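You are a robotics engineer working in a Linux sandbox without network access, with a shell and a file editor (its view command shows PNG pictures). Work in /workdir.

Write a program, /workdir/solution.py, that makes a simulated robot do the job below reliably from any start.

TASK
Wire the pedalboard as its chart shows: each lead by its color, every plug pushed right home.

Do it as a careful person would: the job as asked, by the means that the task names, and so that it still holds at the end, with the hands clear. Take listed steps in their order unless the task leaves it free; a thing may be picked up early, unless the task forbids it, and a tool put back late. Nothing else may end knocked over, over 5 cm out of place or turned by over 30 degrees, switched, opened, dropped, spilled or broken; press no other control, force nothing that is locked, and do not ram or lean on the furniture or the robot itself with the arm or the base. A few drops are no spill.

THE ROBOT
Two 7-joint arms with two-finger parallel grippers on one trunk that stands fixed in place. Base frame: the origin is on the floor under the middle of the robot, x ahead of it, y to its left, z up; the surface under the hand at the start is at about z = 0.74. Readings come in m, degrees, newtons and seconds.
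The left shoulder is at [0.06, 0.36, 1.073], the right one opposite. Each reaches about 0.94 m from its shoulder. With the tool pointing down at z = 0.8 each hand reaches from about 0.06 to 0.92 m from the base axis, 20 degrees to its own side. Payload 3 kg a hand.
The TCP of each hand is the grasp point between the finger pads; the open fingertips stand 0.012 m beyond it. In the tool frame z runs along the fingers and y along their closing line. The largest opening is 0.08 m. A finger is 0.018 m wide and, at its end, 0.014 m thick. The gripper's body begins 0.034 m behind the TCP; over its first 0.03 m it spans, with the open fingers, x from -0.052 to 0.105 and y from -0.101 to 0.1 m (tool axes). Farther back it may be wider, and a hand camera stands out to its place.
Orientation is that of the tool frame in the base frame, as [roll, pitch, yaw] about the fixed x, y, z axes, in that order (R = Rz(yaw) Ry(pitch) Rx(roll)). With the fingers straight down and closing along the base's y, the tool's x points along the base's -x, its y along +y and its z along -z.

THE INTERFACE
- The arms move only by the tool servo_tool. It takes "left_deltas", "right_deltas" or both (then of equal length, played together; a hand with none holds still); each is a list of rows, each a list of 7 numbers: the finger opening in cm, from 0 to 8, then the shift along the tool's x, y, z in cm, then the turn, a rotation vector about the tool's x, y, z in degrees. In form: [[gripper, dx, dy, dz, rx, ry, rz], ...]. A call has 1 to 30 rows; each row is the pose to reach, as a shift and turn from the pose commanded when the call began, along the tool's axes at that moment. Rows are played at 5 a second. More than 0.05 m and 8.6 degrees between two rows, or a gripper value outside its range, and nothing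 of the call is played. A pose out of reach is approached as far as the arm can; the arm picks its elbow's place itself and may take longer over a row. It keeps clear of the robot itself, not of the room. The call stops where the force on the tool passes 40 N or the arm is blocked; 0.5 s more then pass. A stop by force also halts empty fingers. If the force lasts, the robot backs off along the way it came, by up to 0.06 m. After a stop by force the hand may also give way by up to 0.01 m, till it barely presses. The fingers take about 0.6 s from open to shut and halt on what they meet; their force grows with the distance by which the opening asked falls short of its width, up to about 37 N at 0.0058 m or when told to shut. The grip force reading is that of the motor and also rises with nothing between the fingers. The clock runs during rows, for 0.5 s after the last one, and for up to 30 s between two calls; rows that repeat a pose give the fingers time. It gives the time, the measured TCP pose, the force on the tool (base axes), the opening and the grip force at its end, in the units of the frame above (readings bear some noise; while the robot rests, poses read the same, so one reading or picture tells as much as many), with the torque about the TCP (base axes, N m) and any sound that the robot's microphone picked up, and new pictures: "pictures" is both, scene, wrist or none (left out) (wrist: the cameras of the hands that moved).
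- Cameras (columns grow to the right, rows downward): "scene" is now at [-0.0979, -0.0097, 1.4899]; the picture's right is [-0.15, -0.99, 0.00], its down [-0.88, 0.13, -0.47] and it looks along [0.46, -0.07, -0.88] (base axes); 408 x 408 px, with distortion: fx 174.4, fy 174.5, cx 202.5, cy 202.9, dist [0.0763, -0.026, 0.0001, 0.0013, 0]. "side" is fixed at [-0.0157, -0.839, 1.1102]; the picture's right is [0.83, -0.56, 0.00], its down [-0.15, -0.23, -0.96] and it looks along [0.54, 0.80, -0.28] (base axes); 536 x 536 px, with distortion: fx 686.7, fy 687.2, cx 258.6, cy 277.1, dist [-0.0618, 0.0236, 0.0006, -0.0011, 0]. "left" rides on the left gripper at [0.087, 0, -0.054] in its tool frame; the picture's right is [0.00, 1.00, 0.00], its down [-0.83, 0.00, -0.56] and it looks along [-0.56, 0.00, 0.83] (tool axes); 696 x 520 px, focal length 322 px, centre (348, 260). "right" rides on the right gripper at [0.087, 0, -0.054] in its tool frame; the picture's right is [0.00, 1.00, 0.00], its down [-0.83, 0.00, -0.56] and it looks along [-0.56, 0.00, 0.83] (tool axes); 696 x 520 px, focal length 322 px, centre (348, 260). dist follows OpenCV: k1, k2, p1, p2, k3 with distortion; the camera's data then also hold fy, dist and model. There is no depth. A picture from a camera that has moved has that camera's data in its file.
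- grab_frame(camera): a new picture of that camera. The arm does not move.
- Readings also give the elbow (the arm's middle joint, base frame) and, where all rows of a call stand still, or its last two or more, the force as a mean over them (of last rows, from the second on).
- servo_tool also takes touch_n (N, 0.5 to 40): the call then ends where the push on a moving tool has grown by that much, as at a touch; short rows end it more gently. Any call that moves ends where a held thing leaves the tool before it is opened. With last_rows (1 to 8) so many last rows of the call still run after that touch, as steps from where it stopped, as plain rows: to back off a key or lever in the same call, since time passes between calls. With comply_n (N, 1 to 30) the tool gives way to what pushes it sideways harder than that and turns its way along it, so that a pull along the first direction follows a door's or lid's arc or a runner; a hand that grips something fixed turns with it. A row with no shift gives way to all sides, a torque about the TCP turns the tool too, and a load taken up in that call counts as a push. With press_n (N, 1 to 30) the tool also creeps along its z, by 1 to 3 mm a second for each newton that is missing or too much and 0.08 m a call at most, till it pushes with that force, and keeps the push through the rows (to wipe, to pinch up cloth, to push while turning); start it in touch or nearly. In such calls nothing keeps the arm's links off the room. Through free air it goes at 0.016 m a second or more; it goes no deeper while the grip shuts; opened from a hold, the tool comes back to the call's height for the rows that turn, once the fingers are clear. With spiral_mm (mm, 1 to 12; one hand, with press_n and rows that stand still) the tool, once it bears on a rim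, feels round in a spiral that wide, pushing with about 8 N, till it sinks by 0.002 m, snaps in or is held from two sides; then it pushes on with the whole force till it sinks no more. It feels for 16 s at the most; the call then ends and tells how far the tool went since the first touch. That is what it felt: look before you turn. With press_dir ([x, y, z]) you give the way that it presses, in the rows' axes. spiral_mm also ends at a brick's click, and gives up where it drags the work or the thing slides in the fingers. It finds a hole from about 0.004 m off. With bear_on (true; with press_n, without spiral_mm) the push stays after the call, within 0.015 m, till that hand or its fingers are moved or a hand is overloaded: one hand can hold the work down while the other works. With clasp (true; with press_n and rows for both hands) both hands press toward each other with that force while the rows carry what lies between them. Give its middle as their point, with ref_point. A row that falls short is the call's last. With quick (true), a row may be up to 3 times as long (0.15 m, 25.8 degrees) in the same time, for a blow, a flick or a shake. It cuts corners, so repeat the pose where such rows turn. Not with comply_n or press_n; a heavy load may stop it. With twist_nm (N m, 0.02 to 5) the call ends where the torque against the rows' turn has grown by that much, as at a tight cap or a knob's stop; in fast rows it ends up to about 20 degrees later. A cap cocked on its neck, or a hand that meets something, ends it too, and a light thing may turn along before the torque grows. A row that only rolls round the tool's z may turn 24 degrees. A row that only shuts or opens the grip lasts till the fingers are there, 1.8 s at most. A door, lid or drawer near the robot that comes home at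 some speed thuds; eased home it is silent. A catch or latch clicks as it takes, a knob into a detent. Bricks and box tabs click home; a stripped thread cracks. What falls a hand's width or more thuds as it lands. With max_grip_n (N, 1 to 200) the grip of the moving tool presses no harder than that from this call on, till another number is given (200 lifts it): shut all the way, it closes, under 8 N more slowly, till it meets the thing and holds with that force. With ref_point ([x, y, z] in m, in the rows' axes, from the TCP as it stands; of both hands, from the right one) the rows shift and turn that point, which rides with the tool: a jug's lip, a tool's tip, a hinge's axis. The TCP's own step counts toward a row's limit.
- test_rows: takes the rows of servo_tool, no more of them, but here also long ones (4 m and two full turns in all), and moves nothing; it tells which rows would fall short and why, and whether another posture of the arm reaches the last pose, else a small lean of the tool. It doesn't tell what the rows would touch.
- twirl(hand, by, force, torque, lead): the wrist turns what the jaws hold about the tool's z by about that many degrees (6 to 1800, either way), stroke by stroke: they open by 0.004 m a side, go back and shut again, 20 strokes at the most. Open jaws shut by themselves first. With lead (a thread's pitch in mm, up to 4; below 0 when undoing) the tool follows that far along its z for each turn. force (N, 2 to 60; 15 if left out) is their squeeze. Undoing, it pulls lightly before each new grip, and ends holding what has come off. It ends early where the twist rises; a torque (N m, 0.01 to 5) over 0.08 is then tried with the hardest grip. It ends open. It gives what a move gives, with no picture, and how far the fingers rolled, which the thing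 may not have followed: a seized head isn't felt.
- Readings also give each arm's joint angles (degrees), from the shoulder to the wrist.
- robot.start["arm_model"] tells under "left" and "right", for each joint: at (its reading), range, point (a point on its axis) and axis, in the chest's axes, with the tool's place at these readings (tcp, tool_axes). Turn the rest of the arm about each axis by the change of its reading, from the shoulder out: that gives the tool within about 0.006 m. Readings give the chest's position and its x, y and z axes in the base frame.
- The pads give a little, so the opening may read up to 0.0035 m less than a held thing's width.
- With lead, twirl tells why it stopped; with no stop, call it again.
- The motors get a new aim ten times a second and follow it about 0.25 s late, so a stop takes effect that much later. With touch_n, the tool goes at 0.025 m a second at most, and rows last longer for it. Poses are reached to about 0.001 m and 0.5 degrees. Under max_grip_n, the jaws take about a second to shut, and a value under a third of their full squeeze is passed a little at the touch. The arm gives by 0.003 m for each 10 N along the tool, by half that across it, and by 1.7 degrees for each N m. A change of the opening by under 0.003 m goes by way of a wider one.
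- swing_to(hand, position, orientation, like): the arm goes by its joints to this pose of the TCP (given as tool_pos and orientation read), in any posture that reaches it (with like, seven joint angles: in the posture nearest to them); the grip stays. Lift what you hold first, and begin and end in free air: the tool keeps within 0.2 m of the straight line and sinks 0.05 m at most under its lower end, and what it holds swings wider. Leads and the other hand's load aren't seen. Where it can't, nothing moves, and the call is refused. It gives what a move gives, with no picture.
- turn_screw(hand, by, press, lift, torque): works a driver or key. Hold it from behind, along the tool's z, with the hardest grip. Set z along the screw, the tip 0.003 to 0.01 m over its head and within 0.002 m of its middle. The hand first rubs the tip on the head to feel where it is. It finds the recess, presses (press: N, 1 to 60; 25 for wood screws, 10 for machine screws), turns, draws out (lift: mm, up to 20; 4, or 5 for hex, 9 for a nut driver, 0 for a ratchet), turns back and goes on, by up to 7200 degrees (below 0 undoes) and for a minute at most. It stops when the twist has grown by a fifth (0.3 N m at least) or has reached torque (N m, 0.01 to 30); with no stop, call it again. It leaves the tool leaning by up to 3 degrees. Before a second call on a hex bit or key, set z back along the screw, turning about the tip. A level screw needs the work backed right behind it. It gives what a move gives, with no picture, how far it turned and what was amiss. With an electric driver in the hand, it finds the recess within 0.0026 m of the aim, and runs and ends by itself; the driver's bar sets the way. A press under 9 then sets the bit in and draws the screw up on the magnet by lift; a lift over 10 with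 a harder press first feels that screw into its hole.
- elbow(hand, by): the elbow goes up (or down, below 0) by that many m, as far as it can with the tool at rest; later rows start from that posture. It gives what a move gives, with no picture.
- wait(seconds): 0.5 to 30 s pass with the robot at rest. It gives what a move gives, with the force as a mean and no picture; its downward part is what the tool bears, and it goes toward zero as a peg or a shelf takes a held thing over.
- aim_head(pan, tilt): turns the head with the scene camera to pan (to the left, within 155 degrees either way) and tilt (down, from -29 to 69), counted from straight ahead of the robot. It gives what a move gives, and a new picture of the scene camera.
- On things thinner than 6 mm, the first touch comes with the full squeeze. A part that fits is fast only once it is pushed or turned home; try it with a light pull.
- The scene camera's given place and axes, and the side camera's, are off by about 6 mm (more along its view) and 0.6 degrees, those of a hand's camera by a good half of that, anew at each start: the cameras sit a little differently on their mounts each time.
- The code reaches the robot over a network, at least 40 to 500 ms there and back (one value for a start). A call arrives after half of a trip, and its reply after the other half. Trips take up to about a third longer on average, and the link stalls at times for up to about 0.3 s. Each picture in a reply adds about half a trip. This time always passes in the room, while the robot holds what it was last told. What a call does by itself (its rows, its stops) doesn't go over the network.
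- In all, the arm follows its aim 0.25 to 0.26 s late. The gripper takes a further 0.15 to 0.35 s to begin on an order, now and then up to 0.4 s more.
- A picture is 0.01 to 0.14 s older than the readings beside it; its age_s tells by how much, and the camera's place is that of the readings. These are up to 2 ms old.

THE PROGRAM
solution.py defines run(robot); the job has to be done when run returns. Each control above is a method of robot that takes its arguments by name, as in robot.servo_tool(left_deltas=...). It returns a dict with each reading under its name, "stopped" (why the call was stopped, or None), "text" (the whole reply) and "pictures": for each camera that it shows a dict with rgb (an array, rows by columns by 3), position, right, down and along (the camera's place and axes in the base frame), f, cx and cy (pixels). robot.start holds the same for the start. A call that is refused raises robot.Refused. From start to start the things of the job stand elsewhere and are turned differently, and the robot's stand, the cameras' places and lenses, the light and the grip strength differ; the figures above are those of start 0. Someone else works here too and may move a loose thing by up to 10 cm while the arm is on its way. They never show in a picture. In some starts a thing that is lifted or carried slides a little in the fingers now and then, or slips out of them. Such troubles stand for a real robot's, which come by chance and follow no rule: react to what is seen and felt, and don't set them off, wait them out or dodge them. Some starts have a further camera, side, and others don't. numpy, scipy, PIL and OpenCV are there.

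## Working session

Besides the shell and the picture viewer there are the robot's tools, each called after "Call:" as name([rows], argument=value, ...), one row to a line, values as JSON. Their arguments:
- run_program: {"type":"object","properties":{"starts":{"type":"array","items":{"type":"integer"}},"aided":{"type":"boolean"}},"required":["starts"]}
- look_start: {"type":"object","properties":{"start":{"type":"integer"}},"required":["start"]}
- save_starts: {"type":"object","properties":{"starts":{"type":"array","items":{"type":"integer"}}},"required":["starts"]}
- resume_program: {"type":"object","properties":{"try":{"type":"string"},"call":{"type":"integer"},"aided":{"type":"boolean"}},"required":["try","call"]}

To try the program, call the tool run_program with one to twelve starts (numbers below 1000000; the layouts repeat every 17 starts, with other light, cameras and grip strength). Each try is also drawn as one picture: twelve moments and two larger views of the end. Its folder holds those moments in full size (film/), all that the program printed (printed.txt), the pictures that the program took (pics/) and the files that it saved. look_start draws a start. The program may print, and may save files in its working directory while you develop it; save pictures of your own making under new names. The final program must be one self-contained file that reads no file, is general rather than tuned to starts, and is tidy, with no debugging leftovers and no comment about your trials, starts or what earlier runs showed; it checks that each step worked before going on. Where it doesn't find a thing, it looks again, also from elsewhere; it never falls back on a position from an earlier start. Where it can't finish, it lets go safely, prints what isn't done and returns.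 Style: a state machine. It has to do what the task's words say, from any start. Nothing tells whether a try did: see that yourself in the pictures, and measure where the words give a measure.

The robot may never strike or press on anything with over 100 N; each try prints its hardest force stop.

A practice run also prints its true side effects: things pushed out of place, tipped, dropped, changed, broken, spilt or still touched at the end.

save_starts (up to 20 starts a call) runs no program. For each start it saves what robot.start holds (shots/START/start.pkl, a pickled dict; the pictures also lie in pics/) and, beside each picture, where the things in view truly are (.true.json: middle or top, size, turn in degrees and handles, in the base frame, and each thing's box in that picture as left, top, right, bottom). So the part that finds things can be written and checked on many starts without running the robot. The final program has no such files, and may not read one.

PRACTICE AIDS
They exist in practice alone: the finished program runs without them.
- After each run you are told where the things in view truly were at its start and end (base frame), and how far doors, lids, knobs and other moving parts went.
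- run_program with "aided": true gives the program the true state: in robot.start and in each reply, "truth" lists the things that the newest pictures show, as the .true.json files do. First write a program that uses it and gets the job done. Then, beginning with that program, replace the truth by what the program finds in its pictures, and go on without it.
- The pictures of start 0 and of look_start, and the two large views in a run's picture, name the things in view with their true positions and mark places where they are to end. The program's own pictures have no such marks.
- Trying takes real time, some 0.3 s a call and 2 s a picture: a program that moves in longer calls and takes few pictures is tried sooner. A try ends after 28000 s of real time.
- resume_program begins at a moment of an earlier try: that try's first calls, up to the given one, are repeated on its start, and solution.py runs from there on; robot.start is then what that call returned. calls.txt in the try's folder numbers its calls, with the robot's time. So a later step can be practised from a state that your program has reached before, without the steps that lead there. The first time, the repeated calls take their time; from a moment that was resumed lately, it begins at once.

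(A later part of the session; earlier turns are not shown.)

Call:
run_program(starts=[0,1,2,3,4,5,7,8,10,11])

```text
start 0: the program ran to its end; ended at 1215 s after 436 calls; force stops 0; side effects: none; picture: runs/015_start0/film.png
truly, at the start (base frame, m): orange lead middle [0.287, 0.031, 0.744]; orange plug middle [0.281, 0.155, 0.747], turned 3.0 degrees; orange plug middle [0.292, -0.093, 0.747], turned -178.0 degrees; white lead middle [0.316, -0.12, 0.743]; white plug middle [0.32, 0.051, 0.745], turned 178.0 degrees; white plug middle [0.314, -0.291, 0.745], turned 0.0 degrees; blue lead middle [0.352, -0.054, 0.743]; blue plug middle [0.347, 0.136, 0.747], turned 140.0 degrees; blue plug middle [0.357, -0.243, 0.747], turned 135.0 degrees; red lead middle [0.39, -0.17, 0.743]; red plug middle [0.373, 0.035, 0.745], turned -176.0 degrees; red plug middle [0.408, -0.376, 0.745], turned 6.0 degrees; green lead middle [0.482, -0.056, 0.746]; green plug middle [0.477, 0.069, 0.747], turned 1.0 degrees; green plug middle [0.494, -0.18, 0.747], turned -170.0 degrees; purple lead middle [0.468, -0.186, 0.743]
truly, at the end (base frame, m): orange lead middle [0.461, 0.081, 0.78]; orange plug middle [0.538, 0.101, 0.786], turned -93.0 degrees; orange plug middle [0.536, 0.055, 0.786], turned -94.0 degrees; white lead middle [0.436, -0.047, 0.775]; white plug middle [0.526, 0.025, 0.786], turned 88.0 degrees; white plug middle [0.515, -0.131, 0.786], turned 86.0 degrees; blue lead middle [0.428, -0.087, 0.771]; blue plug middle [0.532, -0.007, 0.786], turned -92.0 degrees; blue plug middle [0.52, -0.18, 0.786], turned -132.0 degrees; red lead middle [0.419, -0.199, 0.763]; red plug middle [0.519, -0.093, 0.786], turned -98.0 degrees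; red plug middle [0.504, -0.317, 0.785], turned 82.0 degrees; green lead middle [0.439, -0.255, 0.782]; green plug middle [0.516, -0.242, 0.786], turned -94.0 degrees; green plug middle [0.514, -0.287, 0.786], turned -93.0 degrees; purple lead middle [0.431, -0.128, 0.776]
The pedalboard is wired as its chart shows.

start 1: the program ran to its end; ended at 1101 s after 422 calls; force stops 0; side effects: none; picture: runs/015_start1/film.png
truly, at the start (base frame, m): orange lead middle [0.334, 0.064, 0.744]; orange plug middle [0.341, 0.188, 0.747], turned -3.0 degrees; orange plug middle [0.325, -0.06, 0.747], turned 175.0 degrees; white lead middle [0.37, -0.044, 0.743]; white plug middle [0.376, 0.127, 0.745], turned 177.0 degrees; white plug middle [0.365, -0.215, 0.745], turned -1.0 degrees; blue lead middle [0.396, 0.053, 0.743]; blue plug middle [0.391, 0.242, 0.747], turned 135.0 degrees; blue plug middle [0.402, -0.136, 0.747], turned 146.0 degrees; red lead middle [0.426, -0.039, 0.743]; red plug middle [0.434, 0.167, 0.745], turned 177.0 degrees; red plug middle [0.419, -0.245, 0.745], turned -1.0 degrees; green lead middle [0.465, 0.127, 0.744]; green plug middle [0.472, 0.252, 0.747], turned 177.0 degrees; green plug middle [0.461, 0.003, 0.747], turned -2.0 degrees; purple lead middle [0.468, -0.072, 0.743]
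truly, at the end (base frame, m): orange lead middle [0.462, 0.124, 0.78]; orange plug middle [0.534, 0.16, 0.786], turned -81.0 degrees; orange plug middle [0.541, 0.115, 0.786], turned -83.0 degrees; white lead middle [0.467, -0.01, 0.769]; white plug middle [0.538, 0.082, 0.786], turned -75.0 degrees; white plug middle [0.563, -0.071, 0.786], turned 112.0 degrees; blue lead middle [0.466, -0.048, 0.775]; blue plug middle [0.55, 0.054, 0.786], turned -81.0 degrees; blue plug middle [0.578, -0.118, 0.786], turned 107.0 degrees; red lead middle [0.482, -0.159, 0.762]; red plug middle [0.557, -0.033, 0.786], turned -73.0 degrees; red plug middle [0.591, -0.256, 0.786], turned 110.0 degrees; green lead middle [0.515, -0.212, 0.78]; green plug middle [0.587, -0.179, 0.786], turned -81.0 degrees; green plug middle [0.595, -0.224, 0.786], turned -86.0 degrees; purple lead middle [0.485, -0.082, 0.761]
The pedalboard is wired as its chart shows.

start 2: the program ran to its end; ended at 1027 s after 369 calls; force stops 1, the hardest at 40 N; side effects: none; picture: runs/015_start2/film.png
truly, at the start (base frame, m): orange lead middle [0.421, 0.204, 0.744]; orange plug middle [0.42, 0.328, 0.747], turned 1.0 degrees; orange plug middle [0.421, 0.079, 0.747], turned 179.0 degrees; white lead middle [0.488, -0.001, 0.743]; white plug middle [0.477, 0.17, 0.745], turned -177.0 degrees; white plug middle [0.5, -0.172, 0.745], turned 5.0 degrees; blue lead middle [0.53, 0.124, 0.744]; blue plug middle [0.499, 0.311, 0.747], turned 10.0 degrees; blue plug middle [0.56, -0.063, 0.747], turned -172.0 degrees; red lead middle [0.57, -0.034, 0.743]; red plug middle [0.539, 0.17, 0.745], turned -172.0 degrees; red plug middle [0.604, -0.237, 0.745], turned 4.0 degrees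; green lead middle [0.567, 0.156, 0.744]; green plug middle [0.568, 0.28, 0.747], turned 179.0 degrees; green plug middle [0.567, 0.031, 0.747], turned 0.0 degrees; purple lead middle [0.55, 0.022, 0.747]
truly, at the end (base frame, m): orange lead middle [0.558, 0.182, 0.78]; orange plug middle [0.632, 0.21, 0.786], turned -86.0 degrees; orange plug middle [0.635, 0.165, 0.786], turned -87.0 degrees; white lead middle [0.554, 0.044, 0.775]; white plug middle [0.628, 0.133, 0.786], turned 76.0 degrees; white plug middle [0.638, -0.022, 0.786], turned -94.0 degrees; blue lead middle [0.547, 0.013, 0.766]; blue plug middle [0.638, 0.103, 0.786], turned -82.0 degrees; blue plug middle [0.648, -0.071, 0.786], turned 96.0 degrees; red lead middle [0.465, -0.209, 0.733]; red plug middle [0.39, -0.219, 0.601], turned 162.0 degrees; red plug middle [0.649, -0.209, 0.786], turned -85.0 degrees; green lead middle [0.567, 0.161, 0.744]; green plug middle [0.539, 0.282, 0.747], turned 15.0 degrees; green plug middle [0.593, 0.039, 0.747], turned -168.0 degrees; purple lead middle [0.412, 0.071, 0.703]
Not done: green plug into chorus out, green plug into delay in, purple plug into 9 V, purple plug into chorus DC, red plug into 12 V.

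start 3: the program ran to its end; ended at 1295 s after 416 calls; force stops 0; side effects: none; picture: runs/015_start3/film.png
truly, at the start (base frame, m): orange lead middle [0.359, 0.192, 0.744]; orange plug middle [0.372, 0.316, 0.747], turned -5.0 degrees; orange plug middle [0.347, 0.068, 0.747], turned 176.0 degrees; white lead middle [0.358, -0.016, 0.743]; white plug middle [0.4, 0.149, 0.746], turned 161.0 degrees; white plug middle [0.34, -0.186, 0.745], turned -7.0 degrees; blue lead middle [0.42, 0.191, 0.743]; blue plug middle [0.42, 0.381, 0.747], turned 120.0 degrees; blue plug middle [0.421, 0.002, 0.747], turned 80.0 degrees; red lead middle [0.391, 0.096, 0.744]; red plug middle [0.455, 0.292, 0.746], turned 162.0 degrees; red plug middle [0.329, -0.101, 0.746], turned -21.0 degrees; green lead middle [0.467, 0.257, 0.744]; green plug middle [0.473, 0.381, 0.747], turned 177.0 degrees; green plug middle [0.463, 0.132, 0.747], turned -1.0 degrees; purple lead middle [0.487, 0.051, 0.743]
truly, at the end (base frame, m): orange lead middle [0.418, 0.244, 0.765]; orange plug middle [0.322, 0.317, 0.747], turned 27.0 degrees; orange plug middle [0.534, 0.216, 0.786], turned 123.0 degrees; white lead middle [0.442, 0.104, 0.773]; white plug middle [0.527, 0.184, 0.786], turned -81.0 degrees; white plug middle [0.528, 0.029, 0.786], turned -91.0 degrees; blue lead middle [0.437, 0.066, 0.77]; blue plug middle [0.534, 0.154, 0.786], turned -87.0 degrees; blue plug middle [0.536, -0.02, 0.786], turned 99.0 degrees; red lead middle [0.436, -0.038, 0.767]; red plug middle [0.528, 0.067, 0.786], turned -90.0 degrees; red plug middle [0.53, -0.158, 0.786], turned -89.0 degrees; green lead middle [0.46, -0.102, 0.781]; green plug middle [0.536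, -0.127, 0.786], turned 88.0 degrees; green plug middle [0.537, -0.082, 0.786], turned 90.0 degrees; purple lead middle [0.487, 0.051, 0.743]
Not done: orange plug into fuzz out, purple plug into 9 V, purple plug into chorus DC.

start 4: the program ran to its end; ended at 1295 s after 452 calls; force stops 1, the hardest at 40 N; side effects: none; picture: runs/015_start4/film.png
truly, at the start (base frame, m): orange lead middle [0.379, -0.006, 0.744]; orange plug middle [0.382, 0.119, 0.747], turned -1.0 degrees; orange plug middle [0.375, -0.13, 0.747], turned 177.0 degrees; white lead middle [0.419, -0.117, 0.743]; white plug middle [0.431, 0.054, 0.745], turned 175.0 degrees; white plug middle [0.408, -0.287, 0.745], turned -3.0 degrees; blue lead middle [0.453, 0.011, 0.743]; blue plug middle [0.443, 0.2, 0.747], turned 131.0 degrees; blue plug middle [0.462, -0.178, 0.747], turned 151.0 degrees; red lead middle [0.541, -0.006, 0.743]; red plug middle [0.569, 0.198, 0.745], turned 171.0 degrees; red plug middle [0.515, -0.211, 0.745], turned -6.0 degrees; green lead middle [0.506, 0.101, 0.744]; green plug middle [0.51, 0.225, 0.747], turned 178.0 degrees; green plug middle [0.504, -0.024, 0.747], turned -1.0 degrees; purple lead middle [0.578, -0.161, 0.743]
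truly, at the end (base frame, m): orange lead middle [0.538, 0.095, 0.778]; orange plug middle [0.614, 0.071, 0.786], turned -89.0 degrees; orange plug middle [0.614, 0.116, 0.786], turned -92.0 degrees; white lead middle [0.522, -0.042, 0.769]; white plug middle [0.607, 0.04, 0.786], turned -89.0 degrees; white plug middle [0.606, -0.116, 0.786], turned 166.0 degrees; blue lead middle [0.514, -0.076, 0.775]; blue plug middle [0.614, 0.009, 0.786], turned 86.0 degrees; blue plug middle [0.612, -0.165, 0.786], turned -91.0 degrees; red lead middle [0.513, -0.185, 0.761]; red plug middle [0.606, -0.078, 0.786], turned 87.0 degrees; red plug middle [0.604, -0.303, 0.786], turned 97.0 degrees; green lead middle [0.535, -0.247, 0.781]; green plug middle [0.612, -0.227, 0.786], turned 92.0 degrees; green plug middle [0.612, -0.272, 0.786], turned 91.0 degrees; purple lead middle [0.529, -0.123, 0.762]
Not done: purple plug into 9 V.

start 5: the program ran to its end; ended at 1117 s after 387 calls; force stops 1, the hardest at 40 N; side effects: none; picture: runs/015_start5/film.png
truly, at the start (base frame, m): orange lead middle [0.45, 0.158, 0.744]; orange plug middle [0.467, 0.281, 0.747], turned -7.0 degrees; orange plug middle [0.431, 0.035, 0.747], turned 171.0 degrees; white lead middle [0.495, -0.111, 0.743]; white plug middle [0.482, 0.06, 0.745], turned -177.0 degrees; white plug middle [0.509, -0.282, 0.745], turned 6.0 degrees; blue lead middle [0.507, 0.105, 0.743]; blue plug middle [0.507, 0.295, 0.747], turned 148.0 degrees; blue plug middle [0.507, -0.084, 0.747], turned 129.0 degrees; red lead middle [0.538, 0.113, 0.743]; red plug middle [0.539, 0.319, 0.745], turned 179.0 degrees; red plug middle [0.539, -0.093, 0.745], turned 1.0 degrees; green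 lead middle [0.62, 0.133, 0.744]; green plug middle [0.615, 0.257, 0.747], turned -178.0 degrees; green plug middle [0.626, 0.009, 0.747], turned 3.0 degrees; purple lead middle [0.586, -0.045, 0.743]
truly, at the end (base frame, m): orange lead middle [0.582, 0.212, 0.781]; orange plug middle [0.656, 0.241, 0.786], turned -83.0 degrees; orange plug middle [0.659, 0.196, 0.786], turned -85.0 degrees; white lead middle [0.577, 0.08, 0.776]; white plug middle [0.655, 0.165, 0.786], turned 95.0 degrees; white plug middle [0.668, 0.009, 0.786], turned 95.0 degrees; blue lead middle [0.574, 0.039, 0.774]; blue plug middle [0.665, 0.134, 0.786], turned -84.0 degrees; blue plug middle [0.679, -0.039, 0.786], turned 101.0 degrees; red lead middle [0.582, -0.072, 0.762]; red plug middle [0.665, 0.047, 0.786], turned 87.0 degrees; red plug middle [0.683, -0.177, 0.786], turned 98.0 degrees; green lead middle [0.62, 0.133, 0.744]; green plug middle [0.615, 0.257, 0.747], turned -178.0 degrees; green plug middle [0.626, 0.009, 0.747], turned 3.0 degrees; purple lead middle [0.585, 0.0, 0.767]
Not done: green plug into chorus out, green plug into delay in.

start 7: the program ran to its end; ended at 1506 s after 537 calls; force stops 0; side effects: none; picture: runs/015_start7/film.png
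truly, at the start (base frame, m): orange lead middle [0.386, 0.138, 0.744]; orange plug middle [0.393, 0.262, 0.747], turned -3.0 degrees; orange plug middle [0.376, 0.013, 0.747], turned 175.0 degrees; white lead middle [0.407, -0.029, 0.743]; white plug middle [0.428, 0.141, 0.745], turned 172.0 degrees; white plug middle [0.388, -0.199, 0.745], turned -6.0 degrees; blue lead middle [0.457, 0.055, 0.743]; blue plug middle [0.457, 0.245, 0.747], turned 148.0 degrees; blue plug middle [0.457, -0.134, 0.747], turned 129.0 degrees; red lead middle [0.528, 0.086, 0.743]; red plug middle [0.557, 0.29, 0.745], turned 171.0 degrees; red plug middle [0.499, -0.118, 0.745], turned -7.0 degrees; green lead middle [0.514, 0.136, 0.744]; green plug middle [0.52, 0.261, 0.747], turned 177.0 degrees; green plug middle [0.511, 0.012, 0.747], turned -1.0 degrees; purple lead middle [0.538, -0.065, 0.743]
truly, at the end (base frame, m): orange lead middle [0.549, 0.212, 0.78]; orange plug middle [0.627, 0.224, 0.786], turned -96.0 degrees; orange plug middle [0.622, 0.178, 0.786], turned -96.0 degrees; white lead middle [0.521, 0.073, 0.77]; white plug middle [0.612, 0.148, 0.786], turned 83.0 degrees; white plug middle [0.598, -0.007, 0.786], turned -103.0 degrees; blue lead middle [0.513, 0.041, 0.766]; blue plug middle [0.616, 0.117, 0.786], turned -95.0 degrees; blue plug middle [0.6, -0.056, 0.786], turned 93.0 degrees; red lead middle [0.498, -0.07, 0.763]; red plug middle [0.601, 0.031, 0.786], turned -95.0 degrees; red plug middle [0.58, -0.193, 0.786], turned -96.0 degrees; green lead middle [0.517, -0.13, 0.782]; green plug middle [0.59, -0.163, 0.786], turned 83.0 degrees; green plug middle [0.595, -0.118, 0.786], turned 84.0 degrees; purple lead middle [0.483, 0.007, 0.754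]
Not done: purple plug into chorus DC.

start 8: the program ran to its end; ended at 1236 s after 459 calls; force stops 0; side effects: none; picture: runs/015_start8/film.png
truly, at the start (base frame, m): orange lead middle [0.302, 0.113, 0.744]; orange plug middle [0.308, 0.238, 0.747], turned -2.0 degrees; orange plug middle [0.294, -0.011, 0.747], turned 176.0 degrees; white lead middle [0.319, -0.071, 0.743]; white plug middle [0.325, 0.1, 0.745], turned 177.0 degrees; white plug middle [0.315, -0.242, 0.745], turned -1.0 degrees; blue lead middle [0.354, 0.055, 0.743]; blue plug middle [0.351, 0.244, 0.747], turned 129.0 degrees; blue plug middle [0.357, -0.134, 0.747], turned 149.0 degrees; red lead middle [0.387, -0.01, 0.743]; red plug middle [0.388, 0.196, 0.745], turned 179.0 degrees; red plug middle [0.388, -0.216, 0.745], turned 1.0 degrees; green lead middle [0.417, 0.105, 0.744]; green plug middle [0.418, 0.23, 0.747], turned 179.0 degrees; green plug middle [0.418, -0.019, 0.747], turned 1.0 degrees; purple lead middle [0.443, -0.075, 0.743]
truly, at the end (base frame, m): orange lead middle [0.407, 0.143, 0.78]; orange plug middle [0.48, 0.176, 0.786], turned -80.0 degrees; orange plug middle [0.486, 0.131, 0.786], turned -83.0 degrees; white lead middle [0.408, 0.011, 0.772]; white plug middle [0.482, 0.1, 0.785], turned 87.0 degrees; white plug middle [0.503, -0.055, 0.786], turned 102.0 degrees; blue lead middle [0.408, -0.027, 0.769]; blue plug middle [0.494, 0.07, 0.786], turned -81.0 degrees; blue plug middle [0.517, -0.102, 0.786], turned -96.0 degrees; red lead middle [0.419, -0.141, 0.767]; red plug middle [0.498, -0.017, 0.786], turned -81.0 degrees; red plug middle [0.528, -0.24, 0.786], turned -105.0 degrees; green lead middle [0.453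, -0.194, 0.78]; green plug middle [0.531, -0.209, 0.786], turned -33.0 degrees; green plug middle [0.525, -0.164, 0.786], turned 99.0 degrees; purple lead middle [0.418, -0.068, 0.775]
The pedalboard is wired as its chart shows.

start 10: the program ran to its end; ended at 1320 s after 483 calls; force stops 2, the hardest at 40 N; side effects: green lead a on the floor; green lead b on the floor; picture: runs/015_start10/film.png
truly, at the start (base frame, m): orange lead middle [0.438, 0.213, 0.744]; orange plug middle [0.431, 0.337, 0.747], turned 4.0 degrees; orange plug middle [0.443, 0.089, 0.747], turned -178.0 degrees; white lead middle [0.452, 0.081, 0.743]; white plug middle [0.464, 0.252, 0.745], turned 177.0 degrees; white plug middle [0.441, -0.09, 0.745], turned -3.0 degrees; blue lead middle [0.482, 0.144, 0.743]; blue plug middle [0.469, 0.333, 0.747], turned 23.0 degrees; blue plug middle [0.494, -0.045, 0.747], turned 173.0 degrees; red lead middle [0.53, 0.189, 0.743]; red plug middle [0.515, 0.394, 0.745], turned -175.0 degrees; red plug middle [0.508, -0.014, 0.745], turned -12.0 degrees; green lead middle [0.572, 0.215, 0.744]; green plug middle [0.586, 0.339, 0.747], turned 173.0 degrees; green plug middle [0.561, 0.091, 0.747], turned -4.0 degrees; purple lead middle [0.572, 0.005, 0.743]
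truly, at the end (base frame, m): orange lead middle [0.56, 0.305, 0.78]; orange plug middle [0.637, 0.323, 0.786], turned -90.0 degrees; orange plug middle [0.635, 0.278, 0.786], turned -91.0 degrees; white lead middle [0.538, 0.171, 0.774]; white plug middle [0.627, 0.247, 0.786], turned -90.0 degrees; white plug middle [0.621, 0.091, 0.786], turned -98.0 degrees; blue lead middle [0.532, 0.133, 0.771]; blue plug middle [0.633, 0.216, 0.786], turned -96.0 degrees; blue plug middle [0.626, 0.042, 0.786], turned -93.0 degrees; red lead middle [0.524, 0.024, 0.766]; red plug middle [0.622, 0.129, 0.786], turned -91.0 degrees; red plug middle [0.614, -0.095, 0.786], turned -102.0 degrees; green lead middle [0.33, 0.333, 0.008]; green plug middle [0.262, 0.229, 0.007], turned -30.0 degrees; green plug middle [0.386, 0.444, 0.007], turned 157.0 degrees; purple lead middle [0.539, 0.094, 0.762]
Not done: green plug into chorus out, green plug into delay in.

start 11: the program ran to its end; ended at 1170 s after 434 calls; force stops 0; side effects: none; picture: runs/015_start11/film.png
truly, at the start (base frame, m): orange lead middle [0.405, 0.037, 0.744]; orange plug middle [0.411, 0.162, 0.747], turned -2.0 degrees; orange plug middle [0.397, -0.087, 0.747], turned 176.0 degrees; white lead middle [0.411, -0.158, 0.743]; white plug middle [0.423, 0.013, 0.745], turned 175.0 degrees; white plug middle [0.4, -0.329, 0.745], turned -3.0 degrees; blue lead middle [0.573, -0.034, 0.743]; blue plug middle [0.56, 0.155, 0.747], turned 140.0 degrees; blue plug middle [0.587, -0.223, 0.747], turned 146.0 degrees; red lead middle [0.489, -0.026, 0.743]; red plug middle [0.483, 0.18, 0.745], turned -179.0 degrees; red plug middle [0.496, -0.232, 0.745], turned 3.0 degrees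; green lead middle [0.522, 0.004, 0.744]; green plug middle [0.522, 0.129, 0.747], turned 180.0 degrees; green plug middle [0.523, -0.121, 0.747], turned 0.0 degrees; purple lead middle [0.523, -0.174, 0.743]
truly, at the end (base frame, m): orange lead middle [0.56, 0.069, 0.777]; orange plug middle [0.637, 0.083, 0.786], turned -92.0 degrees; orange plug middle [0.634, 0.038, 0.786], turned -97.0 degrees; white lead middle [0.537, -0.072, 0.77]; white plug middle [0.625, 0.007, 0.786], turned 81.0 degrees; white plug middle [0.612, -0.148, 0.784], turned -132.0 degrees; blue lead middle [0.49, -0.091, 0.763]; blue plug middle [0.432, 0.084, 0.747], turned 9.0 degrees; blue plug middle [0.62, -0.198, 0.786], turned -93.0 degrees; red lead middle [0.518, -0.217, 0.762]; red plug middle [0.617, -0.11, 0.786], turned -88.0 degrees; red plug middle [0.605, -0.335, 0.786], turned -121.0 degrees; green lead middle [0.54, -0.274, 0.781]; green plug middle [0.614, -0.305, 0.786], turned 86.0 degrees; green plug middle [0.616, -0.259, 0.786], turned 86.0 degrees; purple lead middle [0.533, -0.151, 0.766]
Not done: blue plug into tremolo out.
```

```bash
cd /workdir && ls && ls runs | tail -20 && wc -l src/*.py
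```

```text
__pycache__
build.sh
pics
runs
shots
solution.py
src
start0
tools
view
011_start11
011_start3
011_start4
011_start7
012_start11
013_start11
014_start0
014_start11
014_start3
014_start7
015_start0
015_start1
015_start10
015_start11
015_start2
015_start3
015_start4
015_start5
015_start7
015_start8
  210 src/a_head.py
  122 src/b_board.py
   42 src/c_chart.py
  200 src/d_plugs.py
   92 src/e_held.py
  119 src/f_table.py
  205 src/m_arms.py
  159 src/n_grasps.py
   89 src/o_ways.py
  161 src/p_plan.py
  435 src/q_job.py
   53 src/z_tail.py
 1887 total
```

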